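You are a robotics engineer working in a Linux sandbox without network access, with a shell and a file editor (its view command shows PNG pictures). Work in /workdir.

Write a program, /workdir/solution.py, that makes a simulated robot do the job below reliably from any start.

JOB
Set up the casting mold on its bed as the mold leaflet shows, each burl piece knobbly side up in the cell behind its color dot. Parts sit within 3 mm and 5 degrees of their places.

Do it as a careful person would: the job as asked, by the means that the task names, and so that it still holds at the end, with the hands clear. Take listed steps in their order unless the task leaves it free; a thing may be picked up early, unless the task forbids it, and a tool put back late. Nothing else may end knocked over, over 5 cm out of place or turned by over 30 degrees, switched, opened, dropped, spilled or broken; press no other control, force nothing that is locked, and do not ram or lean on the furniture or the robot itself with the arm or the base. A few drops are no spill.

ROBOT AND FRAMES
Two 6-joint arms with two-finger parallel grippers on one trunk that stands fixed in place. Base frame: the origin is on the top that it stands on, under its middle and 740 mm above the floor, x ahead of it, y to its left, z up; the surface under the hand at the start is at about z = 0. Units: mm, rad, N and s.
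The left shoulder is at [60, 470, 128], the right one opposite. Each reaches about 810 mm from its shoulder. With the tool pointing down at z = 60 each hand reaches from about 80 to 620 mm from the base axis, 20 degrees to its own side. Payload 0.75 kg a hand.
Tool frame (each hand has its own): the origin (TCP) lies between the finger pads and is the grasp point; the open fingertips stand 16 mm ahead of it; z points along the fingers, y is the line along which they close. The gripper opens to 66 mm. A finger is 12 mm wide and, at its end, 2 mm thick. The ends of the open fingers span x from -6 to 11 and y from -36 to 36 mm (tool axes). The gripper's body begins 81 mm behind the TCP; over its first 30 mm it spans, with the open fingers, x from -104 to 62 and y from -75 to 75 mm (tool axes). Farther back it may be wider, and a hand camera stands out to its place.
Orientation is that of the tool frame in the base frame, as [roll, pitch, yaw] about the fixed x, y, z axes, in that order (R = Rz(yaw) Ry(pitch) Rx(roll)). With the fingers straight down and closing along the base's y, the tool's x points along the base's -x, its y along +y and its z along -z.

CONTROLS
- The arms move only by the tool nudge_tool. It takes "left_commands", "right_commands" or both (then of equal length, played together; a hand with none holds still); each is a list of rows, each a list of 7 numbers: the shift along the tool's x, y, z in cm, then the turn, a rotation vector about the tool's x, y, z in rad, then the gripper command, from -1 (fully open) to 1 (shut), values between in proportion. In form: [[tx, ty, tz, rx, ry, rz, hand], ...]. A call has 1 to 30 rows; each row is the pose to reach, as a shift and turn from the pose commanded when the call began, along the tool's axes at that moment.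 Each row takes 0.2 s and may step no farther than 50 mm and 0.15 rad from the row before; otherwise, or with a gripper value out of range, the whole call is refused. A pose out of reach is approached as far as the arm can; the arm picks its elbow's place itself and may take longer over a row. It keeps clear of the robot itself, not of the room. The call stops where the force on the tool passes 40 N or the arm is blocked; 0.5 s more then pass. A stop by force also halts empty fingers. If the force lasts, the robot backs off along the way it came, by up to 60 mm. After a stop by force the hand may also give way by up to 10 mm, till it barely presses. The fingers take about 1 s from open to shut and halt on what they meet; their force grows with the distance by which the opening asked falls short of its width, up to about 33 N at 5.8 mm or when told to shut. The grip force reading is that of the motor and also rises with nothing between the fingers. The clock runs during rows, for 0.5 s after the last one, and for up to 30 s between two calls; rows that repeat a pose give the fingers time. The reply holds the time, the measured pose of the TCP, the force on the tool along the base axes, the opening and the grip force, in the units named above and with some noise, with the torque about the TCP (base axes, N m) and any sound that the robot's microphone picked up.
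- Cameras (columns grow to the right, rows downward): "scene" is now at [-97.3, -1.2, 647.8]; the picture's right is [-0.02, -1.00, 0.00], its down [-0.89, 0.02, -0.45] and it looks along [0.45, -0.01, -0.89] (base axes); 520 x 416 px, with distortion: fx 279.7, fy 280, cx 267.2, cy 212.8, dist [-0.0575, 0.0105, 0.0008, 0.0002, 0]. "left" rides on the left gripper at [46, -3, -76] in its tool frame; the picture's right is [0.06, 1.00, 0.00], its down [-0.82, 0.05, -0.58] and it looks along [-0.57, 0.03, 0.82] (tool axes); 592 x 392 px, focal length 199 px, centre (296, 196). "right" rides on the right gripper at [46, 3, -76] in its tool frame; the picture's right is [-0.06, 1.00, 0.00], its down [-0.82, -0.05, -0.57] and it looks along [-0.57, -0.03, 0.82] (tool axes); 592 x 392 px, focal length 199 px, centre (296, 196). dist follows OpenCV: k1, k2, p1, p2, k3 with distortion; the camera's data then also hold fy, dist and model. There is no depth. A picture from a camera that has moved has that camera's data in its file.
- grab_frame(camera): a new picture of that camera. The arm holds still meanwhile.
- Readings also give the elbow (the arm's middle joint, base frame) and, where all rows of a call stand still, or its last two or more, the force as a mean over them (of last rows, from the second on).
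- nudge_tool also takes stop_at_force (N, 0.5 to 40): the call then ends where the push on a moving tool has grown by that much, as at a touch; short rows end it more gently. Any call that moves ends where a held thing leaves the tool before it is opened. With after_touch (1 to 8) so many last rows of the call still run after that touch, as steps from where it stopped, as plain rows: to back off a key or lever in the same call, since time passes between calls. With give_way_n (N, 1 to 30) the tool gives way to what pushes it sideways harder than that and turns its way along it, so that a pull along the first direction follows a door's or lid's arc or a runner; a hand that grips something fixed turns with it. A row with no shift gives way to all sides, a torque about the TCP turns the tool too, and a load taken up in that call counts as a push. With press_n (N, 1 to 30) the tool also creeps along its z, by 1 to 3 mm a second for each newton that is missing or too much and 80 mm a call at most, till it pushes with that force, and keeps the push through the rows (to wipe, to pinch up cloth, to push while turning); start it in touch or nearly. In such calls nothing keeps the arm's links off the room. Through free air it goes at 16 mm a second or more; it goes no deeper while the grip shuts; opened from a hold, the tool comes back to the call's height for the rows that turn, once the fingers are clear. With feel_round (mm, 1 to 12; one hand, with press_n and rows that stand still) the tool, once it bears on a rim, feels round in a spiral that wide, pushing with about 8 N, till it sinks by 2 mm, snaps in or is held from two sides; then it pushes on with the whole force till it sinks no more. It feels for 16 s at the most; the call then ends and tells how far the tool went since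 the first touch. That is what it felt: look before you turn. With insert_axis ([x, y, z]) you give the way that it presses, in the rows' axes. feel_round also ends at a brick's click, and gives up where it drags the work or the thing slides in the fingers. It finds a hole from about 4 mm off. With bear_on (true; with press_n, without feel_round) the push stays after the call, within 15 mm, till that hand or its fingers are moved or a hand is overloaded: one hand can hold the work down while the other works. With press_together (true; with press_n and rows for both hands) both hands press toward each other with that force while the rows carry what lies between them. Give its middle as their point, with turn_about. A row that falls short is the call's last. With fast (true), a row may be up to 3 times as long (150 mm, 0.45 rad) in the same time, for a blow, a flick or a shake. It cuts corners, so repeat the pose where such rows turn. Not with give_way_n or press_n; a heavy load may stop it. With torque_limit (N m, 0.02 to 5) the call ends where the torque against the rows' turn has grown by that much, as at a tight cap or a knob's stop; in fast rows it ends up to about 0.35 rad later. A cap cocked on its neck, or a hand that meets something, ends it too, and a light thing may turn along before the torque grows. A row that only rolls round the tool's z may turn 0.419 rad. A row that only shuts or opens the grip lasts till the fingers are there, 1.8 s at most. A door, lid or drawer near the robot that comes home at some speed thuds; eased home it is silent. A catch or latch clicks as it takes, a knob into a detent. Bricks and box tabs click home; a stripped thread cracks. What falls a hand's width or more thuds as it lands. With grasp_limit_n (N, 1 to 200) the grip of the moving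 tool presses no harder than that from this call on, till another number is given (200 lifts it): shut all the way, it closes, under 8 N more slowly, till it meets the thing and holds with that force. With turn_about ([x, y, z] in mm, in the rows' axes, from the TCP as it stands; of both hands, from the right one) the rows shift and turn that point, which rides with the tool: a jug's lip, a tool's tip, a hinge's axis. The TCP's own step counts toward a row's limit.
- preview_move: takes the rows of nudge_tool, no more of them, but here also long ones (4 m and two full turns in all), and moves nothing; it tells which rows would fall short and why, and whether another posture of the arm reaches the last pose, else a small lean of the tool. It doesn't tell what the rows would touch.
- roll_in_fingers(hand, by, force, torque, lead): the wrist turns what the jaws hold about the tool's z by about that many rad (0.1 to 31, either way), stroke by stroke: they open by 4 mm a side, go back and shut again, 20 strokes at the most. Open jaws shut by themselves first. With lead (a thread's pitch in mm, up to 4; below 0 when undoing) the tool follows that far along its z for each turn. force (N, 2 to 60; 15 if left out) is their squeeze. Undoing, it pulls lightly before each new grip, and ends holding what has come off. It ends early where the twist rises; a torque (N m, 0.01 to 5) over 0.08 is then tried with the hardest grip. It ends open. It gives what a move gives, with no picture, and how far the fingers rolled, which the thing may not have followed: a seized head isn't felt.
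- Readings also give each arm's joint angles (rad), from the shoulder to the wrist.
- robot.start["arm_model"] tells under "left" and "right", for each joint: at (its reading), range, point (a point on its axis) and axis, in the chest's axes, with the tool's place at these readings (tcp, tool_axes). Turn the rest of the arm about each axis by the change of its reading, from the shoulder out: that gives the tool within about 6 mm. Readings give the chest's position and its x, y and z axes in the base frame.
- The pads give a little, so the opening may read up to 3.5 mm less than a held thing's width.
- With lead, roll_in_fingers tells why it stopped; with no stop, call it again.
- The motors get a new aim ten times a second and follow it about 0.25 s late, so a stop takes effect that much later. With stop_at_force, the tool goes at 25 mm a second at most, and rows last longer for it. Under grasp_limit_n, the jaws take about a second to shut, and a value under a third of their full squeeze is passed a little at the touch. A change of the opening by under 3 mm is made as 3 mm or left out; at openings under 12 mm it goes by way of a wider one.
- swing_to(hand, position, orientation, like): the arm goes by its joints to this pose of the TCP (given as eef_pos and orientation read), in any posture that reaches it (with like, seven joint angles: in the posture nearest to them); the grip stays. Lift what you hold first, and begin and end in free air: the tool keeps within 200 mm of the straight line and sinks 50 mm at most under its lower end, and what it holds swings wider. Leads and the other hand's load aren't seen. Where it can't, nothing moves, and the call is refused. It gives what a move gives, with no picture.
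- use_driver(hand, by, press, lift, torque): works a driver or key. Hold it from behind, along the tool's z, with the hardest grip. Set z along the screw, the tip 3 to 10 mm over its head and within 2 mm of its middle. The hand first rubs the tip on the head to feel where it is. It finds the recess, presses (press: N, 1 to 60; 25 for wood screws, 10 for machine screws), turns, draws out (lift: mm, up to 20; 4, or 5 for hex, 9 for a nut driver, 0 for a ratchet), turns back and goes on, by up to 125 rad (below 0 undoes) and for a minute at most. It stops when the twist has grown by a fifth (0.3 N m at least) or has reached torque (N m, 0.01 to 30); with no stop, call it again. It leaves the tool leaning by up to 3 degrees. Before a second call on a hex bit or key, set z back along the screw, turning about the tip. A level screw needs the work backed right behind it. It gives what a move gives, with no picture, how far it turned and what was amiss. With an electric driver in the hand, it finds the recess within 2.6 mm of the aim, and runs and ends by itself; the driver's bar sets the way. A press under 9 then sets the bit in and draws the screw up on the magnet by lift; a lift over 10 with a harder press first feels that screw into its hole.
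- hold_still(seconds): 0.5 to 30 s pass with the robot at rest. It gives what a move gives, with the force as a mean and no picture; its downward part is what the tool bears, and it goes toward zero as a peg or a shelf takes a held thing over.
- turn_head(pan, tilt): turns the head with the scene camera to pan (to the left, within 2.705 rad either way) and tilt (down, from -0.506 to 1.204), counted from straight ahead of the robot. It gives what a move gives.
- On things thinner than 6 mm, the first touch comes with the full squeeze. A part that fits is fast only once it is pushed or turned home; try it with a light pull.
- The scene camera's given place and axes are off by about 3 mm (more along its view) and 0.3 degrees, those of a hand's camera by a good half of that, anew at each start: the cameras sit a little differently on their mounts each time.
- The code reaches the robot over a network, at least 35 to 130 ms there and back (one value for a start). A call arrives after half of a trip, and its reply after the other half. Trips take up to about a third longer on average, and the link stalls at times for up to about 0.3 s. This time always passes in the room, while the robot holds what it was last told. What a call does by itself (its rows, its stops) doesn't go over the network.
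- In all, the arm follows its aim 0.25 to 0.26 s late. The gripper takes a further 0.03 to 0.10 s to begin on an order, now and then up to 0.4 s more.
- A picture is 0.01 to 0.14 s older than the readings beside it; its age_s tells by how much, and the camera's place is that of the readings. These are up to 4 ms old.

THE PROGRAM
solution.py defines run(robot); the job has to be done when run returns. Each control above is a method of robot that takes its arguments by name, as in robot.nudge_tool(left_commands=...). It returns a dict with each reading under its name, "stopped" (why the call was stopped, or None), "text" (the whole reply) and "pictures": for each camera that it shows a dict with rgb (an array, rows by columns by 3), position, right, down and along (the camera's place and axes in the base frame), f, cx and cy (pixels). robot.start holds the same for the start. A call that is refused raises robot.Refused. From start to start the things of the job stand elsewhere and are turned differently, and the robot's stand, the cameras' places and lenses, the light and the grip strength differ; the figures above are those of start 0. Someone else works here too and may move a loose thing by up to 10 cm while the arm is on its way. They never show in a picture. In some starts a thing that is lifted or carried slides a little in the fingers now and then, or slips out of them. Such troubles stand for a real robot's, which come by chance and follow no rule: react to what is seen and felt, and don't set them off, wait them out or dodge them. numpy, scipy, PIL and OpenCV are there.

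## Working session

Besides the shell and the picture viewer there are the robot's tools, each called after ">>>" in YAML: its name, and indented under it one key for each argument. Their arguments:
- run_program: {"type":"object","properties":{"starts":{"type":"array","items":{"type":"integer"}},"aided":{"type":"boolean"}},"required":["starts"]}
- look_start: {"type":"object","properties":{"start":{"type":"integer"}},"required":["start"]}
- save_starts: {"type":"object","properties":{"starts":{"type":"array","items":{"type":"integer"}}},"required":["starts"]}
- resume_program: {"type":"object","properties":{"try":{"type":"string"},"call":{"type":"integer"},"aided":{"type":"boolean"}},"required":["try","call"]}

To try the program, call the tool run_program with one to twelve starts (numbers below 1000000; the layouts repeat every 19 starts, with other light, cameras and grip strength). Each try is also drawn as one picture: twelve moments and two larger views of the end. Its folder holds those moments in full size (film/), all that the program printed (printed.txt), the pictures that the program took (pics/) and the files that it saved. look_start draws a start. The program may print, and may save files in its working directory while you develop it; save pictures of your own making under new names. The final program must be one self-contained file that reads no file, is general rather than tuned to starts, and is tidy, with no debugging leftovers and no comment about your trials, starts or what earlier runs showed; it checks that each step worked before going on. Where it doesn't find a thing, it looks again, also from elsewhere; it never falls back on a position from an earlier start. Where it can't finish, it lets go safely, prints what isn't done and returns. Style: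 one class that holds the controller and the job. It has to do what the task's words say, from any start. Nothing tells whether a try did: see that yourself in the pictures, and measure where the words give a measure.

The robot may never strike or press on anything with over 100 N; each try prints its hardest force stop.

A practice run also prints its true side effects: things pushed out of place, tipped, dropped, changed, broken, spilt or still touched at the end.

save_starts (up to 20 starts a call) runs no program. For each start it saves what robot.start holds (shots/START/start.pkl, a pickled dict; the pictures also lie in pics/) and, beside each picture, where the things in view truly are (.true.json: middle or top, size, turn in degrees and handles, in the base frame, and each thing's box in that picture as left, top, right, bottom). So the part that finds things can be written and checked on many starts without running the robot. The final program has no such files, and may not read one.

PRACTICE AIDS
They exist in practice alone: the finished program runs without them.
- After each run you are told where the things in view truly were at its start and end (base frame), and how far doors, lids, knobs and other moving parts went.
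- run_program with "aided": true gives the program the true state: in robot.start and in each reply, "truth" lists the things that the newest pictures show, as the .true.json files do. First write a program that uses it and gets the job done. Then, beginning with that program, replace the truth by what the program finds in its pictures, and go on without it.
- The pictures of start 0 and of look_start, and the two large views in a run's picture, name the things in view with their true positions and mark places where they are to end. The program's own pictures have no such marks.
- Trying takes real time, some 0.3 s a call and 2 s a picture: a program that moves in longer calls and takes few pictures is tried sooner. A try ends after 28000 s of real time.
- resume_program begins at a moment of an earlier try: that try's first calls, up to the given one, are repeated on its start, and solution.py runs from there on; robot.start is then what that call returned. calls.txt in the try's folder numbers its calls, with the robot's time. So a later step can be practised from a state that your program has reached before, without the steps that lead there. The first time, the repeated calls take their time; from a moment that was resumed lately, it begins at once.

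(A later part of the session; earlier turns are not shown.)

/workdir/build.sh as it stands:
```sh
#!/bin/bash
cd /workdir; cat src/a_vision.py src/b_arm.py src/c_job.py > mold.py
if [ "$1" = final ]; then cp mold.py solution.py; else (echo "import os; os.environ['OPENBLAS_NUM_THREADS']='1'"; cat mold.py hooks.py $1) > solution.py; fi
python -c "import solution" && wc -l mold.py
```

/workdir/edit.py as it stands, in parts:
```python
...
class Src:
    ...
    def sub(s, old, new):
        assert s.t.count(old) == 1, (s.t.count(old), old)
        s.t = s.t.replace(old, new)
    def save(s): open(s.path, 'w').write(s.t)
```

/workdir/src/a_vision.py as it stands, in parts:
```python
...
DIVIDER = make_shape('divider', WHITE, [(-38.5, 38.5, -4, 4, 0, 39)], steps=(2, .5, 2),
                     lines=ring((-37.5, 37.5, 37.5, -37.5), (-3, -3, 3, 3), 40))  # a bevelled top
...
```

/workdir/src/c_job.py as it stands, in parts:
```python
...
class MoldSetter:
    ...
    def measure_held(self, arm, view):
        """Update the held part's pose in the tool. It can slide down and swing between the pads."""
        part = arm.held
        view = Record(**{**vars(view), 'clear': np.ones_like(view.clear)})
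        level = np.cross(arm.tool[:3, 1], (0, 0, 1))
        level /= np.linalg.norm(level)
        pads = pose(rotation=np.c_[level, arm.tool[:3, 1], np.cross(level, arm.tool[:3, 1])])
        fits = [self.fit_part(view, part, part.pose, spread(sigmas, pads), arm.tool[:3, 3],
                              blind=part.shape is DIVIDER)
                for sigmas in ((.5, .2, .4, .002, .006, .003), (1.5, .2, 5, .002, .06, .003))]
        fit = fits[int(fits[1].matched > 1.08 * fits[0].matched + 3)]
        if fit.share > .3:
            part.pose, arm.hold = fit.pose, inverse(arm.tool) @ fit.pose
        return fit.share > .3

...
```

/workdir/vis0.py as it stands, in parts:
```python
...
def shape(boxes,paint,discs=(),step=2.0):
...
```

```bash
cd /workdir && sed -n 381,760p src/c_job.py
```

```text
        """The cost of each arm and grasp for the part at this pose."""
        grasps = list(self.grasps(part.shape))
        costs = np.array([[self.strain(arm, frame @ grasp.tool) for grasp in grasps]
                          for arm in self.arms])
        for k in np.flatnonzero(np.isfinite(costs).any(0)):
            grasp = grasps[k]
            tool = frame @ grasp.tool if picking else raised(frame @ grasp.tool, 18 * (grasp.drop > 0) + grasp.drop)
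            gap = grasp.opening if picking else grasp.width
            costs[:, k] += self.crowding(tool, gap, part) + grasp.cost / 2
        return costs

    @staticmethod
    def alike(shape, frame):
        """The poses of an upright shape that look the same as this one."""
        return [frame] if shape is WALL else [frame, frame @ turn(z=PI)]

    def plan(self, parts, seats):
        """The cheapest way to bring one of these parts to one of these seats, or nearer to it."""
        picks = [(part, self.options(part, part.pose, True)) for part in parts]
        plans, puts = [], []
        for seat in seats:
            for goal in self.alike(seat.shape, seat.pose):
                put = self.options(parts[0], goal, False)
                puts.append(put)
                plans += [(pick + put, part, seat, goal) for part, pick in picks]
        if min(costs.min() for costs, *_ in plans) > 60:
            plans += self.relays(picks, np.min(puts, axis=0))
        costs, part, seat, goal = min(plans, key=lambda plan: plan[0].min())
        if not np.isfinite(costs.min()):
            raise Trouble(f'no way to bring the {part.shape.kind} to its place')
        hand, index = np.unravel_index(costs.argmin(), costs.shape)
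        return Record(arm=self.arms[hand], part=part, seat=seat, goal=goal, cost=costs.min(),
                      grasp=list(self.grasps(part.shape))[index])

    def relays(self, picks, put):
        """Plans that stand a part on a free spot of the table, to be taken anew from there."""
        part, pick = min(picks, key=lambda item: item[1].min())
        plans = []
        for spot in self.free_spots(part):
            costs = pick + self.options(part, spot, False)
            if np.isfinite(costs.min()):
                onward = (self.options(part, spot, True) + put).min()
                plans.append((costs + onward + 10, part, None, spot))
        return plans

    def free_spots(self, part, count=24):
        """Upright poses for the part on bare mat that both arms reach, well spread."""
        bare = np.linalg.norm(hue(self.scene.image) - hue(MAT), axis=2) < .2
        half = part.shape.size[:2] / 2 + 14
        patch = np.array([(x, y, 0) for x in np.linspace(-half[0], half[0], 13)
                          for y in np.linspace(-half[1], half[1], 5)])
        others = [body for body in self.bodies() if body is not part]
        spots = []
        for x, y, yaw in np.random.default_rng(0).uniform((90, -170, 0), (480, 170, 2 * PI), (900, 3)):
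            spot = shift(x, y) @ turn(z=yaw)
            points = carry(spot, patch)
            if (self.room(points) > 35
                    and sample(np.float32(bare), project(self.scene, points)[0][None]).mean() > .93
                    and all(distances(points + (0, 0, 10), body).min() > 0 for body in others)):
                spots.append((np.hypot(x - 60, 470 + abs(y)), spot))
        return [spot for _, spot in sorted(spots, key=lambda item: item[0])[:count]]

    # -------------------------------------------------------------- handling

    def viewpoint(self, arm, x, y, z, yaw, lean):
        """A pose over the bed, on the arm's side of it, drawn back till the arm has room."""
        side = np.sign(arm.shoulder[1])
        tool = (pose(self.bed.pose[:3, 3] + (x, side * y, z)) @ turn(z=side * np.radians(yaw))
                @ turn(y=-np.radians(lean)) @ DOWN)
        for _ in range(40):
            if self.room(carry(tool, hand_points(FULL_GAP))) < 35 and tool[0, 3] > 150:
                tool = shift(x=-6) @ tool
            elif np.linalg.norm(wrist_of(arm.shoulder, tool)) > 555:
                tool = shift(y=6 * side) @ tool
        return tool

    def learn_arm(self, arm):
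        """Calibrate an arm on views of the bed from several poses."""
        views = [(-30, 120, 200, 0, 0), (0, 110, 130, -70, 15), (-50, 40, 130, 0, 0),
                 (-30, 70, 150, 50, 0), (-60, 20, 170, 0, 15)]
        self.set_gap(arm, FULL_GAP)
        for first in range(3):
            arm.errors, arm.spread = np.zeros(len(ARM_SIGMAS)), np.diag(ARM_SIGMAS ** 2)
            shares = []
            for spot in np.roll(views, first, axis=0):
                self.travel(arm, self.viewpoint(arm, *spot), within=15)
                shares.append(self.look(arm).agreement)
            if sorted(shares)[1] > .55:
                return
        raise Trouble(f'the {arm.name} camera does not see the bed')

    def inspect(self, plan):
        """Hover over the plan's part and measure it."""
        self.travel(plan.arm, raised(plan.part.pose @ plan.grasp.tool, 55), within=5)
        self.set_gap(plan.arm, FULL_GAP)
        if not self.identify(self.look(plan.arm), plan.part):
            raise Trouble(f'the {plan.part.shape.kind} is not where it was seen')

    def take(self, arm, part, grasp):
        """Lower the fingers round the part, shut them and lift it."""
        above = part.shape.size[2] - carry(grasp.tool, (0, 0, FINGERTIP))[2] + 10
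        self.travel(arm, raised(part.pose @ grasp.tool, above + 8))
        self.set_gap(arm, FULL_GAP)
        before = part.pose
        if not self.identify(self.look(arm), part) or abs(offset(part.pose, before)[5]) > .3:
            raise Trouble(f'the {part.shape.kind} is not as it was seen')
        self.set_gap(arm, grasp.opening)
        goal = part.pose @ grasp.tool
        self.reach(arm, raised(goal, above + 4), within=2.5)
        if not self.descend(arm, np.eye(4), goal, 0, stride=4):
            raise Trouble(f'the fingers met something at the {part.shape.kind}')
        self.set_gap(arm, 0)
        if abs(arm.gap + 1 - grasp.width) > 4:
            raise Trouble(f'the fingers missed the {part.shape.kind}')
        # The pads centre and square the part; it keeps its place in their plane.
        planned = inverse(grasp.tool)
        slip = offset(inverse(arm.tool) @ part.pose, planned) * (1, 0, 1, 0, 1, 0)
        arm.held, arm.hold, arm.width = part, motion(slip, planned[:3, 3]) @ planned, arm.gap
        self.go(arm, raised(arm.tool, 14), stride=4)
        self.rise(arm)

    def let_go(self, arm, margin):
        """Open the fingers a little and draw them straight up."""
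        arm.held = None
        self.set_gap(arm, min(arm.gap + margin, FULL_GAP))
        track = arm.tool
        for _ in range(12):
            if arm.tool[2, 3] < track[2, 3] + 16:
                self.steer(arm, np.eye(4), track, -4)
        self.go(arm, raised(arm.tool, 14), stride=6)

    def steer(self, arm, hold, goal, sink):
        """One step of a frame that rides on the tool: sideways toward the goal, and down."""
        now = arm.tool @ hold
        error = offset(goal, now)
        step = .7 * error * (np.abs(error) > (.3, .3, 0, .008, .008, .003))
        step[2] = -sink
        self.creep(arm, step, pivot=now[:3, 3])

    @staticmethod
    def load(arm):
        """How much harder the arm pushes down than it takes to sink through free air."""
        return arm.push - np.median(arm.drags[-7:])

    def descend(self, arm, hold, goal, height, stride=2):
        """Steer a frame on the tool down to a height over the goal. False if it meets something."""
        for _ in range(50):
            left = offset(arm.tool @ hold, goal)[2] - height
            if left < .6:
                return True
            if self.load(arm) > PRESS:
                break
            before = arm.tool[2, 3]
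            self.steer(arm, hold, goal, min(left, stride))
            if before - arm.tool[2, 3] > .6 * stride:
                arm.drags.append(arm.push)
        return False

    def settle(self, arm, force):
        """Lower the held part the last bit, till it bears on something with this force."""
        for _ in range(14):
            if self.load(arm) < force:
                self.creep(arm, (0, 0, -1, 0, 0, 0))

    def aim(self, seat, goal):
        """Where a part has to go, given where the walls stand in their grooves."""
        if seat.shape is WALL:
            return goal @ shift(y=-.5)
        walls = [wall.part.pose for wall in self.seats[:2]]
        x = carry(inverse(self.bed.pose), goal[:3, 3])[0]
        near, far = carry(walls[0], (x, 0, 44)), carry(walls[1], (-x, 0, 44))
        across = carry(inverse(goal), far)[:2] - carry(inverse(goal), near)[:2]
        middle = np.r_[(near + far)[:2] / 2, goal[2, 3]]
        return pose(middle, goal[:3, :3]) @ turn(z=np.arctan(across[1] / across[0]))

    def measure_walls(self, view):
        for seat in self.seats[:2]:
            if seat.part:
                prior = spread((.3, .3, .15, .004, .001, .002), seat.pose)
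                fit = self.fit_part(view, seat.part, seat.part.pose, prior)
                if fit.matched > 40 and fit.share > .5:
                    seat.part.pose = fit.pose

    def sight(self, arm):
        """Measure the held part and the walls in one picture."""
        view = self.look(arm)
        self.measure_walls(view)
        return self.measure_held(arm, view) and view.agreement

    def tap_along(self, arm, edge, rim, slide, beyond):
        """Tap a leaning part along the rim that it bears on, till it is in line or sinks.

        Friction holds it while it bears, and also while it is pushed against a side. So it is
        moved between taps, and along each axis only as far as needed.
        """
        def error():
            return offset(np.eye(4), inverse(rim) @ arm.tool @ edge)

        def in_base(twist):
            return np.kron(np.eye(2), rim[:3, :3]) @ twist
        first, asked = error()[:2], np.zeros(2)
        for _ in range(14):
            self.settle(arm, TOUCH)
            way = error()
            spare = asked - (first - way[:2])
            due = (way[:2] * slide + beyond > .2) & (spare * slide < 5)
            if way[2] > 3 or not (due * slide).any():
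                break
            step = np.where(slide, due * slide, .6 * way[:2] * (np.abs(spare) < 3))
            asked += step
            self.creep(arm, (0, 0, self.load(arm) / 3 + 2, 0, 0, 0),
                       in_base(np.r_[step, 0, 0, 0, .6 * way[5]]), np.zeros(6),
                       (0, 0, -2, 0, 0, 0), pivot=rim[:3, 3])
        self.creep(arm, in_base(np.r_[np.clip(spare, -1.5, 1.5) - spare, 0, 0, 0, 0]))

    def feel_in(self, arm, seat, nominal, beyond, aside):
        """Lean the held part so that a lower edge dips into its seat; line it up and right it."""
        leg = YOKE_LEG if seat.shape is YOKE else 0
        slide = (seat.slide @ nominal[:3, :2]).round()
        lean = np.array([-LEAN * slide[1], 2 * slide[0] / seat.shape.size[0], 0])

        def edge():
            return arm.hold @ shift(z=leg)

        def rim():
            return raised(self.aim(seat, nominal), seat.depth + leg) @ shift(aside * (not slide[0]))

        def entry():
            return rim() @ shift(*-1.8 * slide) @ turn(*lean)
        self.travel(arm, raised(entry(), leg + 30) @ inverse(edge()))
        self.sight(arm)
        self.reach(arm, raised(entry(), leg + 22) @ inverse(edge()), within=2.5)
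        self.descend(arm, edge(), entry(), leg + 12)
        if not self.sight(arm) or not self.descend(arm, edge(), entry(), 1.5, stride=1.5):
            return False
        self.tap_along(arm, edge(), rim(), slide, beyond)
        for share in (.6, .3, 0, 0):
            self.steer(arm, edge(), rim() @ shift(*.3 * slide) @ turn(*share * lean),
                       np.clip((PRESS - self.load(arm)) / 3, 0, 1.8))
        if offset(rim(), arm.tool @ edge())[2] < 3.5:
            self.settle(arm, PRESS)
        return offset(rim(), arm.tool @ edge())[2] > 3

    def insert(self, arm, seat, nominal):
        """Bring the held part into its seat."""
        part = arm.held
        for beyond, aside in ((0, 0), (.4, 0), (0, .9), (0, -.9), (.8, 0), (-.3, 0), (.4, 1.5), (.4, -1.5)):
            if self.feel_in(arm, seat, nominal, beyond, aside):
                for _ in range(3):
                    goal = self.aim(seat, nominal)
                    self.descend(arm, arm.hold, goal, 2, stride=3)
                    self.settle(arm, 2 * TOUCH)
                    if offset(part.pose, goal)[2] < 1.7:
                        return
                    self.creep(arm, (0, 0, self.load(arm) / 3 + 1, 0, 0, 0))
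                    self.sight(arm)
            self.withdraw(arm, nominal[2, 3] + seat.depth + 4 + YOKE_LEG * (part.shape is YOKE))
        raise Trouble(f'the {seat.name} does not go in')

    def withdraw(self, arm, height):
        """Draw the held part straight up till its foot is at this height, without side pressure."""
        track = arm.held.pose
        for _ in range(25):
            if arm.held.pose[2, 3] < height:
                self.steer(arm, arm.hold, track, -3)
        self.go(arm, raised(arm.tool, 30), stride=8)

    def drop_in(self, arm, seat, nominal, drop):
        """Lower a burl piece into its cell as far as the fingers fit."""
        self.travel(arm, raised(nominal, seat.depth + 22) @ inverse(arm.hold))
        self.sight(arm)
        goal = self.aim(seat, nominal)
        self.reach(arm, raised(goal, seat.depth + 14) @ inverse(arm.hold), within=2.5)
        self.descend(arm, arm.hold, goal, seat.depth + 7)
        self.sight(arm)
        self.descend(arm, arm.hold, goal, drop)
        if arm.held.pose[2, 3] > goal[2, 3] + seat.depth - 10:
            raise Trouble(f'the {seat.name} does not go in')

    def stand_down(self, arm, spot):
        """Set the held part on the table."""
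        self.travel(arm, raised(spot, 30) @ inverse(arm.hold))
        self.measure_held(arm, self.look(arm))
        self.reach(arm, raised(spot, 15) @ inverse(arm.hold), within=2.5)
        self.descend(arm, arm.hold, spot, 3, stride=3)
        self.settle(arm, TOUCH)

    def is_seated(self, view, part, seat, goal):
        """Measure a part in its seat."""
        if part.shape.kind == 'burl':
            part.pose = self.fit_part(view, part, goal, spread((2, 2, .1, .002, .002, .04))).pose
            return hue_share(view, part, self.bodies()) > .6
        sigmas = (1, .7, 1.5, .01, .005, .01) if part.shape is DIVIDER else (1.5, 1.5, 3, .03, .02, .02)
        fit = self.fit_part(view, part, goal, spread(sigmas, goal))
        part.pose = fit.pose
        error = offset(fit.pose, goal)
        return fit.share > .5 and np.linalg.norm(error[:3]) < 2.5 and np.linalg.norm(error[3:]) < .07

    def transfer(self, parts, seats):
        plan = self.plan(parts, seats)
        self.inspect(plan)
        plan = self.plan([plan.part], seats)
        arm, part, seat = plan.arm, plan.part, plan.seat
        self.take(arm, part, plan.grasp)
        if not seat:
            self.stand_down(arm, plan.goal)
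        elif part.shape.kind == 'burl':
            self.drop_in(arm, seat, plan.goal, plan.grasp.drop)
        else:
            self.insert(arm, seat, plan.goal)
        self.let_go(arm, 3.3 if part.shape.kind == 'burl' else 7 if part.shape is YOKE else 14)
        self.go(arm, raised(arm.tool, 15))
        self.set_gap(arm, FULL_GAP)
        if part.shape.kind != 'burl':
            sides = [arm.tool @ shift(y=y) for y in (-40, 40)]
            self.go(arm, raised(max(sides, key=lambda tool: min(self.room(carry(tool, self.outline(arm))), 40)
                                    - self.strain(arm, tool)), 15))
        view = self.look(arm)
        if seat:
            if not self.is_seated(view, part, seat, plan.goal):
                raise Trouble(f'the {seat.name} is not in its seat')
            seat.part, part.seat = part, seat

    def recover(self):
        """Stand what is still held on the table, and look the table over anew."""
        for arm in self.arms:
            if arm.held and arm.gap > arm.width - 4:
                self.rise(arm)
                spots = [spot for spot in self.free_spots(arm.held, 60)
                         if self.room(carry(spot @ inverse(arm.hold), self.outline(arm))) > 20]
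                self.stand_down(arm, min(spots, key=lambda spot: self.strain(arm, spot @ inverse(arm.hold))))
                self.let_go(arm, 14)
            arm.held = None
            self.set_gap(arm, max(arm.gap, 20))
        self.survey()

    def run(self):
        self.survey()
        for arm in self.arms[::-1]:
            self.learn_arm(arm)
        troubles = 0
        while troubles < 4:
            empty = [seat for seat in self.seats if seat.part is None]
            if not empty:
                break
            seats = [seat for seat in empty if seat.shape is empty[0].shape]
            parts = [part for part in self.parts if part.shape is empty[0].shape
                     and part.seat is None and part.pose is not None]
            try:
                if not parts:
                    raise Trouble(f'no {empty[0].shape.kind} is in sight')
                self.transfer(parts, seats)
            except Trouble as trouble:
                print('Trouble:', trouble)
                troubles += 1
                self.recover()
        for arm in self.arms:
            self.park(arm)


def run(robot):
    MoldSetter(robot).run()
```

```bash
cd /workdir && cat hooks.py && cat res.sh sumry.sh seg.sh edit.py replay.py
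```

```text
# ================================================================== DEV HOOKS
import sys as _sys, pickle as _pk, time as _tm, os as _os, traceback as _tb
np.set_printoptions(precision=2, suppress=True, linewidth=200)
_DEG = np.array([1, 1, 1, 57.3, 57.3, 57.3])
_f = None
def _log(*a):
    global _f
    if _f is None: _f = open('dbg.txt', 'w')
    print(*a, file=_f, flush=True)
class _Rec:
    def __init__(s, robot):
        s._r = robot; s.start = robot.start; s.Refused = robot.Refused; s.log = []; s.n = 0; s.truth = None; s.t = 0
    def __getattr__(s, name):
        def call(**kw):
            s.n += 1
            r = getattr(s._r, name)(**kw); s.log.append((name, kw, r)); s.truth = r.get('truth', s.truth); s.t = r.get('time', s.t)
            if r.get('stopped') or 'sound' in r.get('text', '').lower() or 'short' in r.get('text', '').lower(): _log(f'[{s.n}] TEXT', r['text'][:330].replace('\n', ' | '))
            return r
        return call
def _overlay(view, bodies, name):
    im = cv2.resize(view.image[..., ::-1].clip(0, 255).astype(np.uint8), None, fx=2, fy=2, interpolation=cv2.INTER_CUBIC)
    for b in bodies:
        for u in visible_edges(view, [b], bodies).pixels:
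            cv2.circle(im, tuple(((u + .5) * 32 - 8).astype(int)), 12, (0, 0, 255) if b.shape is not YOKE else (255, 255, 0), -1, cv2.LINE_AA, 4)
    cv2.drawContours(im, [c * 2 for c in cv2.findContours(np.uint8(view.clear < .5), cv2.RETR_LIST, cv2.CHAIN_APPROX_NONE)[0]], -1, (0, 160, 160), 1)
    _os.makedirs('dbg', exist_ok=True); cv2.imwrite(f'dbg/{name}.jpg', im, [cv2.IMWRITE_JPEG_QUALITY, 88])
_align = align
_last = []
def align(*a, **k):
    f = _align(*a, **k); _last.append(f); return f
class _Dev(MoldSetter):
    def p(s, *a): _log(f'[{s.robot.n} {s.robot.t:.0f}s]', *a)
    def survey(s, *a, **k):
        r = super().survey(*a, **k); _overlay(s.scene, s.bodies(), f'{s.robot.n:04d}_scene')
        s.p('survey', s.bed.pose[:2, 3], [(q.shape.kind, None if q.pose is None else (carry(q.pose, q.shape.middle).round().astype(int).tolist(), round(q.pose[2, 2]))) for q in s.parts if q.seat is None]); return r
    def look(s, arm, *a, **k):
        s.view = None
        try: return super().look(arm, *a, **k)
        finally: _overlay(s.view, s.bodies(), f'{s.robot.n:04d}_{arm.name}')
    def calibrate(s, arm, view):
        s.view = view; ok = super().calibrate(arm, view); f = _last[-1]
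        s.p('  cal', arm.name, bool(ok), f'{f.matched:.0f}/{f.expected}', f.twist * _DEG); return ok
    def measure_held(s, arm, view):
        h = arm.hold; n = len(_last)
        try: return super().measure_held(arm, view)
        finally: _overlay(view, s.bodies(), f'{s.robot.n:04d}_{arm.name}'); ch = offset(arm.hold, h) * _DEG; s.p('  held' if np.abs(ch).max() < 2 else '  SLID', arm.held.shape.kind, [f'{f.matched:.0f}/{f.expected}' for f in _last[n:]], 'change', ch[::2].round(1), s.true_err(arm.held))
    def identify(s, view, part, *a, **k):
        h = part.pose; n = len(_last); ok = super().identify(view, part, *a, **k)
        s.p('  ident', part.shape.kind, ok, [f'{f.matched:.0f}/{f.expected}' for f in _last[n:]], offset(part.pose, h) * _DEG, 'z %.1f up' % part.pose[2, 3], part.pose[:3, 2] * 57.3)
        _overlay(view, s.bodies(), f'{s.robot.n:04d}_id'); return ok
    def plan(s, *a, **k):
        t = _tm.process_time(); q = super().plan(*a, **k)
        s.p('plan', q.part.shape.kind, q.part.pose[:2, 3].round(), q.arm.name, q.seat.name if q.seat else q.goal[:2, 3], 'cost %.0f' % q.cost, 'lean %.0f' % np.degrees(np.arcsin(-q.grasp.tool[2, 0])), 'w', q.grasp.width, '%.1fs' % (_tm.process_time() - t)); return q
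    def creep(s, arm, *tw, **k):
        twist = np.sum(tw, 0)
        try: super().creep(arm, *tw, **k)
        finally:
            e = offset(inverse(s.ref) @ arm.held.pose, np.eye(4)) * _DEG if arm.held and getattr(s, 'ref', None) is not None else offset(arm.tool, s.tgoal) * _DEG
            s.p('    creep', *('%.1f' % v for v in twist * _DEG), '->', *('%.1f' % v for v in e), 'load %.1f' % s.load(arm))
    def descend(s, arm, hold, goal, *a, **k):
        s.tgoal = goal @ inverse(hold); s.p('   descend', a, k); return super().descend(arm, hold, goal, *a, **k)
    def feel_in(s, arm, seat, nominal, *a):
        s.ref = s.aim(seat, nominal); r = super().feel_in(arm, seat, nominal, *a); s.p('FEEL', seat.name, a, r); return r
    def stand_down(s, arm, spot, *a): s.p('RELAY', spot[:2, 3]); s.ref = spot; super().stand_down(arm, spot, *a)
    def set_gap(s, arm, gap):
        super().set_gap(arm, gap)
        if 58 < gap < 63 and _os.environ.get('NOPIC') is None:
            v = s.look(arm)
            if all(q.part for q in s.seats[:2]):
                s.p('WALLS', *[offset(inverse(q.pose) @ s.fit_part(v, q.part, q.part.pose, spread((.3, 1.5, .3, .04, .001, .002), q.pose)).pose @ shift(z=46), shift(z=46))[[1, 3]] * (1, 57.3) for q in s.seats[:2]])
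    def let_go(s, arm, *a): s.tgoal = arm.tool; super().let_go(arm, *a)
    def withdraw(s, *a): s.p('WITHDRAW'); super().withdraw(*a)
    def take(s, *a):
        super().take(*a); s.ref = None
    def tap_along(s, arm, *a):
        e = lambda: ' '.join('%.1f' % v for v in offset(inverse(s.ref) @ arm.held.pose, np.eye(4)) * _DEG)
        n = s.robot.n; e0 = e(); super().tap_along(arm, *a); s.p('  TAP', s.robot.n - n, 'calls', e0, '=>', e())
    def true_err(s, part):
        if not s.robot.truth or part is None: return ''
        mid = carry(part.pose, part.shape.middle)
        c = [t for t in s.robot.truth if part.shape.kind in t['name'] and 'holder' not in t['name'] and 'centre' in t]
        if not c: return ''
        t = min(c, key=lambda t: np.linalg.norm(np.array(t['centre']) - mid))
        return 'truth-est %s tilt %s (%.0f)' % ((np.array(t['centre']) - mid).round(1), t.get('tilt'), np.degrees(np.arccos(min(part.pose[2, 2], 1))))
    def aim(s, seat, nominal):
        s.ref = super().aim(seat, nominal); return s.ref
    def recover(s, *a, **k):
        s.p('RECOVER', repr(_sys.exc_info()[1])); s.ref = None; return super().recover(*a, **k)
    def is_seated(s, view, part, seat, *a, **k):
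        ok = super().is_seated(view, part, seat, *a, **k); f = _last[-1]
        s.p('SEATED', seat.name, ok, f'{f.matched:.0f}/{f.expected}' if part.shape.kind != 'burl' else '%.2f' % hue_share(view, part, s.bodies()), min((offset(inverse(g) @ part.pose, np.eye(4)) * _DEG for g in s.alike(part.shape, seat.pose)), key=np.linalg.norm))
        _overlay(view, s.bodies(), f'{s.robot.n:04d}_seat'); return ok
def run(robot):
    cv2.setNumThreads(1); r = _Rec(robot); job = _Dev(r)
    try: job.run()
    finally:
        _pk.dump((r.start, r.log), open('log.pkl', 'wb')); print('cpu %.0f calls %d' % (_tm.process_time(), r.n))
#!/bin/bash
# usage: res.sh NNN : compact course of each start of a batch
for d in runs/$1_start*; do echo -n "${d#runs/}: "; grep -E "FEEL|SEATED|RECOVER|SLID|^\[[0-9]+\] TEXT|RELAY" $d/dbg.txt | awk '/FEEL/{printf "%s", ($NF=="True"?"+":"-")} /SEATED/{printf "%s%s%s ", substr($4,1,1),substr($5,1,1),(/True/?"":"!")} /RECOVER/{printf "R%s] ",$1} /SLID/{printf "~"} /TEXT/{printf "T"} /RELAY/{printf "relay "} END{print ""}'; done
#!/bin/bash
# usage: sumry.sh run_dir [n]
grep -E "plan|FEEL|TAP|RECOVER|TEXT|SEATED" runs/$1/dbg.txt | cut -c1-${3:-150} | head -${2:-70}
#!/bin/bash
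# usage: seg.sh run_dir first last
awk -v a=$2 -v b=$3 '{n=substr($1,2)+0} n>=a && n<=b' runs/$1/dbg.txt | cut -c1-${4:-130} | head -90
import re
class Src:
    def __init__(s, path): s.path = path; s.t = open(path).read()
    def method(s, name, new):
        m = re.search(r'(    @staticmethod\n)?    def %s\(.*?(?=\n    (@staticmethod|def |# -----)|\n\ndef run)' % name, s.t, re.S)
        assert m, name
        body = new.strip('\n')
        s.t = s.t[:m.start()] + (body + '\n' if body else '') + s.t[m.end() + (0 if body else 1):]
    def func(s, name, new):
        m = re.search(r'^def %s\(.*?(?=\n\n\n|\Z)' % name, s.t, re.S | re.M)
        assert m, name
        s.t = s.t[:m.start()] + new.strip('\n') + s.t[m.end():]
    def sub(s, old, new):
        assert s.t.count(old) == 1, (s.t.count(old), old)
        s.t = s.t.replace(old, new)
    def save(s): open(s.path, 'w').write(s.t)
"""replay.py RUN : rerun that run's own solution.py on its log; dump cases (one per picture use) to tmp/cases_RUN.pkl"""
import sys, os, pickle, importlib.util, numpy as np, tempfile, copy
def cases(run):
    out = f'/workdir/tmp/cases_{run}.pkl'
    if os.path.exists(out): return pickle.load(open(out, 'rb'))
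    start, log = pickle.load(open(f'/workdir/runs/{run}/log.pkl', 'rb'))
    spec = importlib.util.spec_from_file_location('old', f'/workdir/runs/{run}/solution.py'); m = importlib.util.module_from_spec(spec); spec.loader.exec_module(m)
    class End(BaseException): pass
    class Fake:
        class Refused(Exception): pass
        def __init__(s): s.start = start; s.n = 0
        def __getattr__(s, name):
            def call(**kw):
                if s.n >= len(log) or log[s.n][0] != name: raise End
                s.n += 1; return log[s.n - 1][2]
            return call
    f = Fake(); res = []
    def snap(job, what, view, part, arm=None, **k):
        res.append(dict(what=what, n=f.n, picture=log[f.n - 1][2]['pictures'], camera=view.camera.copy(), clear=view.clear > .5, index=[i for i, p in enumerate(job.parts) if p is part][0],
            poses=[None if p.pose is None else p.pose.copy() for p in job.parts], bed=job.bed.pose, tool=arm and arm.tool.copy(), hold=arm and arm.hold.copy(), truth=log[f.n - 1][2].get('truth'), **k))
    class J(m.MoldSetter):
        def measure_held(s, arm, view, *a, **k):
            snap(s, 'held', view, arm.held, arm); return super().measure_held(arm, view, *a, **k)
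        def identify(s, view, part, *a, **k):
            snap(s, 'id', view, part); return super().identify(view, part, *a, **k)
        def is_seated(s, view, part, seat, *a, **k):
            snap(s, 'seat', view, part, seat=seat.pose); return super().is_seated(view, part, seat, *a, **k)
    try: J(f).run()
    except End: pass
    print(run, 'replayed', f.n, 'of', len(log)); pickle.dump(res, open(out, 'wb')); return res
def restore(M, c):
    """A job of module M in the state of a case: (job, view, part, arm)."""
    R = M.Record; job = M.MoldSetter.__new__(M.MoldSetter)
    job.bed = R(shape=M.BED, pose=c['bed']); job.seats = job.make_seats(c['bed']); job.leaflets = []
    job.parts = [R(shape=s, pose=p, guesses=[], seat=None) for s, p in zip([M.WALL] * 2 + [M.DIVIDER] * 4 + M.BURLS + [M.YOKE] * 2, c['poses'])]
    view = M.make_view(next(iter(c['picture'].values()))); view.camera = c['camera'].copy(); view.clear = np.float32(c['clear'])
    part = job.parts[c['index']]
    return job, view, part, R(held=part, tool=c['tool'], hold=c['hold'])
if __name__ == '__main__':
    for r in sys.argv[1:]: print(len(cases(r)))
```

```bash
cd /workdir && python - <<'E'
from edit import Src
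s=Src('src/c_job.py')
s.sub("blind=part.shape is DIVIDER)","blind=part.shape.kind in ('divider', 'yoke'))")
s.save()
E
./build.sh
```

```text
1307 mold.py
```

>>> run_program:
  starts: [8,9,10,11]
  aided: true

```text
start 8: the program ran to its end; ended at 1528 s after 949 calls; force stops 0; side effects: none; picture: runs/018_start8/film.png
truly, at the start (base frame, mm): slotted side wall middle [184.0, 54.0, 23.0], turned 77.0 degrees; red clamp yoke middle [491.0, 306.0, 20.0], turned 163.0 degrees; slotted side wall middle [201.0, 290.0, 23.0], turned -88.0 degrees; red clamp yoke middle [378.0, 263.0, 20.0], turned 92.0 degrees; white mold divider middle [191.0, -227.0, 25.0], turned -101.0 degrees; white mold divider middle [183.0, -270.0, 25.0], turned -101.0 degrees; white mold divider middle [174.0, -313.0, 25.0], turned -101.0 degrees; white mold divider middle [166.0, -356.0, 25.0], turned -101.0 degrees; blue burl piece middle [297.0, -304.0, 17.0], turned -53.0 degrees; orange burl piece middle [319.0, -374.0, 17.0], turned -71.0 degrees; purple burl piece middle [388.0, -226.0, 17.0], turned -71.0 degrees; divider holder middle [178.0, -291.0, 8.0], turned -101.0 degrees; mold leaflet middle [571.0, -50.0, 133.0], turned -89.0 degrees
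truly, at the end (base frame, mm): slotted side wall middle [351.0, -49.0, 31.0], turned 90.0 degrees; red clamp yoke middle [311.0, -122.0, 47.0], turned -90.0 degrees; slotted side wall middle [269.0, -49.0, 31.0], turned -90.0 degrees; red clamp yoke middle [310.0, 24.0, 47.0], turned 90.0 degrees; white mold divider middle [310.0, -106.0, 34.0], turned 90.0 degrees; white mold divider middle [310.0, -69.0, 34.0], turned 90.0 degrees; white mold divider middle [310.0, -31.0, 34.0], turned 90.0 degrees; white mold divider middle [310.0, 7.0, 34.0], turned 90.0 degrees; blue burl piece middle [311.0, -13.0, 31.0], turned -90.0 degrees; orange burl piece middle [310.0, -50.0, 31.0], turned -90.0 degrees; purple burl piece middle [312.0, -88.0, 31.0], turned -89.0 degrees; small steel washer middle [245.0, 505.0, 21.0], turned -90.0 degrees; small steel washer middle [245.0, 565.0, 21.0], turned -90.0 degrees; short green vane middle [303.0, 530.0, 20.0], turned 0.0 degrees; red exhaust valve middle [303.0, 485.0, 17.0], turned -90.0 degrees; white oil strainer middle [303.0, 440.0, 21.0], turned -90.0 degrees
cpu 28 calls 949

start 9: the program ran to its end; ended at 1577 s after 958 calls; force stops 0; side effects: none; picture: runs/018_start9/film.png
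truly, at the start (base frame, mm): slotted side wall middle [132.0, 93.0, 23.0], turned 6.0 degrees; red clamp yoke middle [450.0, 175.0, 20.0], turned -168.0 degrees; slotted side wall middle [328.0, 287.0, 23.0], turned -134.0 degrees; red clamp yoke middle [438.0, -10.0, 20.0], turned 32.0 degrees; white mold divider middle [153.0, -60.0, 25.0], turned -66.0 degrees; white mold divider middle [171.0, -100.0, 25.0], turned -66.0 degrees; white mold divider middle [189.0, -140.0, 25.0], turned -66.0 degrees; white mold divider middle [207.0, -180.0, 25.0], turned -66.0 degrees; blue burl piece middle [316.0, -139.0, 17.0], turned -89.0 degrees; orange burl piece middle [504.0, -229.0, 17.0], turned 141.0 degrees; purple burl piece middle [429.0, -109.0, 17.0], turned 76.0 degrees; divider holder middle [180.0, -120.0, 8.0], turned -66.0 degrees; mold leaflet middle [599.0, 79.0, 133.0], turned -88.0 degrees
truly, at the end (base frame, mm): slotted side wall middle [269.0, 51.0, 31.0], turned -90.0 degrees; red clamp yoke middle [310.0, 124.0, 47.0], turned -90.0 degrees; slotted side wall middle [351.0, 51.0, 31.0], turned 90.0 degrees; red clamp yoke middle [310.0, -22.0, 47.0], turned 90.0 degrees; white mold divider middle [309.0, 107.0, 34.0], turned 90.0 degrees; white mold divider middle [310.0, 69.0, 34.0], turned -90.0 degrees; white mold divider middle [310.0, 31.0, 34.0], turned -90.0 degrees; white mold divider middle [310.0, -7.0, 34.0], turned -90.0 degrees; blue burl piece middle [309.0, 87.0, 31.0], turned -89.0 degrees; orange burl piece middle [309.0, 49.0, 31.0], turned -90.0 degrees; purple burl piece middle [308.0, 11.0, 31.0], turned 90.0 degrees; white oil strainer middle [303.0, 540.0, 21.0], turned -90.0 degrees; small steel washer middle [245.0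, 605.0, 21.0], turned -90.0 degrees; red exhaust valve middle [303.0, 585.0, 17.0], turned -90.0 degrees; short green vane middle [303.0, 630.0, 20.0], turned 0.0 degrees; small steel washer middle [245.0, 665.0, 21.0], turned -90.0 degrees
Trouble: the left arm stopped: stopped in row 7 (left hand): the held thing left the tool; the commanded pose is now the measured one
Trouble: the left arm stopped: stopped in row 5 (left hand): the held thing left the tool; the commanded pose is now the measured one
cpu 30 calls 958

start 10: the program ran to its end; ended at 1466 s after 902 calls; force stops 0; side effects: none; picture: runs/018_start10/film.png
truly, at the start (base frame, mm): slotted side wall middle [138.0, 87.0, 23.0], turned -74.0 degrees; red clamp yoke middle [327.0, 167.0, 20.0], turned 52.0 degrees; slotted side wall middle [220.0, 199.0, 23.0], turned 101.0 degrees; red clamp yoke middle [192.0, -91.0, 20.0], turned -41.0 degrees; white mold divider middle [258.0, -237.0, 25.0], turned -127.0 degrees; white mold divider middle [231.0, -272.0, 25.0], turned -127.0 degrees; white mold divider middle [205.0, -307.0, 25.0], turned -127.0 degrees; white mold divider middle [178.0, -342.0, 25.0], turned -127.0 degrees; blue burl piece middle [346.0, -251.0, 17.0], turned -73.0 degrees; orange burl piece middle [526.0, -284.0, 17.0], turned 115.0 degrees; purple burl piece middle [420.0, -183.0, 17.0], turned -136.0 degrees; flat middle plate middle [414.0, 475.0, 15.0], turned -90.0 degrees; plate rest middle [410.0, 475.0, 6.0], turned -90.0 degrees; white oil strainer middle [303.0, 440.0, 21.0], turned -90.0 degrees; red exhaust valve middle [303.0, 485.0, 17.0], turned -90.0 degrees; short green vane middle [303.0, 530.0, 20.0], turned 0.0 degrees
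truly, at the end (base frame, mm): slotted side wall middle [269.0, -50.0, 31.0], turned -90.0 degrees; red clamp yoke middle [310.0, 23.0, 47.0], turned 90.0 degrees; slotted side wall middle [351.0, -50.0, 31.0], turned 90.0 degrees; red clamp yoke middle [311.0, -124.0, 47.0], turned -90.0 degrees; white mold divider middle [311.0, -107.0, 34.0], turned 90.0 degrees; white mold divider middle [310.0, -69.0, 34.0], turned -90.0 degrees; white mold divider middle [310.0, -31.0, 34.0], turned 90.0 degrees; white mold divider middle [310.0, 6.0, 34.0], turned 90.0 degrees; blue burl piece middle [309.0, -13.0, 31.0], turned -89.0 degrees; orange burl piece middle [309.0, -49.0, 31.0], turned -89.0 degrees; purple burl piece middle [311.0, -88.0, 31.0], turned -90.0 degrees; small steel washer middle [245.0, 505.0, 21.0], turned -90.0 degrees; small steel washer middle [245.0, 565.0, 21.0], turned -90.0 degrees; red exhaust valve middle [303.0, 485.0, 17.0], turned -90.0 degrees; short green vane middle [303.0, 530.0, 20.0], turned 0.0 degrees; white oil strainer middle [303.0, 440.0, 21.0], turned -90.0 degrees
cpu 27 calls 902

start 11: the program ran to its end; ended at 1379 s after 872 calls; force stops 0; side effects: none; picture: runs/018_start11/film.png
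truly, at the start (base frame, mm): slotted side wall middle [401.0, 259.0, 23.0], turned 36.0 degrees; red clamp yoke middle [376.0, -17.0, 20.0], turned 168.0 degrees; slotted side wall middle [153.0, 67.0, 23.0], turned -158.0 degrees; red clamp yoke middle [247.0, 175.0, 20.0], turned 92.0 degrees; white mold divider middle [132.0, -213.0, 25.0], turned -79.0 degrees; white mold divider middle [140.0, -256.0, 25.0], turned -79.0 degrees; white mold divider middle [149.0, -299.0, 25.0], turned -79.0 degrees; white mold divider middle [157.0, -342.0, 25.0], turned -79.0 degrees; blue burl piece middle [240.0, -320.0, 17.0], turned -92.0 degrees; orange burl piece middle [262.0, -418.0, 17.0], turned 144.0 degrees; purple burl piece middle [326.0, -249.0, 17.0], turned -77.0 degrees; flat middle plate middle [364.0, 425.0, 15.0], turned -90.0 degrees; plate rest middle [360.0, 425.0, 6.0], turned -90.0 degrees; black end cover middle [364.0, 575.0, 11.0], turned -87.0 degrees; short green vane middle [253.0, 480.0, 20.0], turned 0.0 degrees; red exhaust valve middle [253.0, 435.0, 17.0], turned -90.0 degrees
truly, at the end (base frame, mm): slotted side wall middle [219.0, -101.0, 31.0], turned -90.0 degrees; red clamp yoke middle [260.0, -174.0, 47.0], turned -90.0 degrees; slotted side wall middle [301.0, -100.0, 31.0], turned 90.0 degrees; red clamp yoke middle [260.0, -27.0, 47.0], turned -90.0 degrees; white mold divider middle [260.0, -119.0, 34.0], turned 90.0 degrees; white mold divider middle [260.0, -157.0, 34.0], turned 90.0 degrees; white mold divider middle [260.0, -44.0, 34.0], turned 90.0 degrees; white mold divider middle [260.0, -81.0, 34.0], turned 90.0 degrees; blue burl piece middle [259.0, -62.0, 31.0], turned 91.0 degrees; orange burl piece middle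 [259.0, -100.0, 31.0], turned 90.0 degrees; purple burl piece middle [259.0, -139.0, 31.0], turned -90.0 degrees; short green vane middle [253.0, 480.0, 20.0], turned 0.0 degrees; short green vane middle [253.0, 520.0, 20.0], turned 0.0 degrees; small steel washer middle [195.0, 515.0, 21.0], turned -90.0 degrees; tall brown vane middle [253.0, 560.0, 25.0], turned 0.0 degrees; small steel washer middle [195.0, 455.0, 21.0], turned -90.0 degrees
cpu 25 calls 872
```

```bash
cd /workdir && ./res.sh 018; for s in 8 9 10 11; do echo == $s; grep -E "WALLS|SEATED.*burl|SLID|TEXT|RECOVER" runs/018_start$s/dbg.txt | cut -c1-170 | head -20; done
```

```text
018_start10: +nw +fw +d4 +d3 +d2 +d1 bb ob pb +ry +ly 
018_start11: +nw +fw +d3 +d4 +d1 +d2 bb ob pb +ry +ly 
018_start8: +fw +nw +d4 +d3 +d2 +d1 bb ob pb +ly relay +ry 
018_start9: TR[56] +nw TR[157] +fw +d4 +d1 +d3 +d2 bb ob pb +ly +ry 
== 8
[595 980s] WALLS [-7.01  9.25] [-6.4   7.45]
[607 996s] SEATED blue burl piece True 0.90 [ 0.73  0.57  0.01 -0.   -0.01  2.91]
[662 1077s] WALLS [-5.46  7.31] [-6.14  6.9 ]
[675 1095s] SEATED orange burl piece True 0.88 [-1.43  0.76 -0.    0.   -0.   -0.65]
[725 1167s] WALLS [-5.36  6.8 ] [-5.41  6.52]
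[737 1183s] SEATED purple burl piece True 0.93 [ 1.33  1.43  0.01 -0.    0.01 -1.11]
== 9
[56] TEXT time: 86.7 | left_eef_pos: [137.3, 102.6, 130.6] | left_orientation: [3.102, 0.01, -3.033] | left_wrist_force: [-0.2, -0.2, -0.1] | left_moment: [0.03, -0.06, 0
[56 87s] RECOVER Trouble('the left arm stopped: stopped in row 7 (left hand): the held thing left the tool; the commanded pose is now the measured one')
[157] TEXT time: 256.8 | left_eef_pos: [325.7, 291.2, 102.0] | left_orientation: [3.101, 0.185, -2.335] | left_wrist_force: [-1.8, 0.4, -0.8] | left_moment: [-0.05, -0.18
[157 257s] RECOVER Trouble('the left arm stopped: stopped in row 5 (left hand): the held thing left the tool; the commanded pose is now the measured one')
[624 1035s] WALLS [-6.59  8.11] [-0.61  1.36]
[640 1059s] SEATED blue burl piece True 0.93 [ 1.2   0.23 -0.   -0.    0.01  4.94]
[696 1146s] WALLS [-6.49  9.01] [-5.69  6.6 ]
[712 1170s] SEATED orange burl piece True 0.87 [ 1.18  0.63 -0.    0.   -0.   -0.51]
[768 1252s] WALLS [-8.46 11.53] [-5.14  5.77]
[784 1276s] SEATED purple burl piece True 0.96 [ 1.15  0.33  0.01 -0.    0.01  3.24]
== 10
[597 992s] WALLS [-6.64  9.74] [-6.87  7.9 ]
[610 1011s] SEATED blue burl piece True 0.90 [-0.7  -0.91  0.   -0.   -0.01  3.68]
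[662 1091s] WALLS [-6.86  9.19] [-5.6   7.25]
[674 1108s] SEATED orange burl piece True 0.88 [ 2.19 -0.67 -0.01  0.    0.   -0.82]
[725 1183s] WALLS [-5.97  8.01] [-6.02  6.75]
[739 1203s] SEATED purple burl piece True 0.96 [ 0.28 -0.64  0.01  0.   -0.01 -3.48]
== 11
[562 902s] WALLS [-7.09  9.73] [-6.91  7.6 ]
[574 918s] SEATED blue burl piece True 0.90 [-0.88  1.03  0.01 -0.    0.   -0.94]
[624 991s] WALLS [-7.04  9.6 ] [-7.    7.42]
[636 1007s] SEATED orange burl piece True 0.81 [-0.4   1.81  0.01 -0.   -0.    1.54]
[685 1075s] WALLS [-6.38  7.9 ] [-6.04  6.82]
[696 1090s] SEATED purple burl piece True 0.94 [-1.47 -0.17  0.01  0.    0.   -3.41]
```

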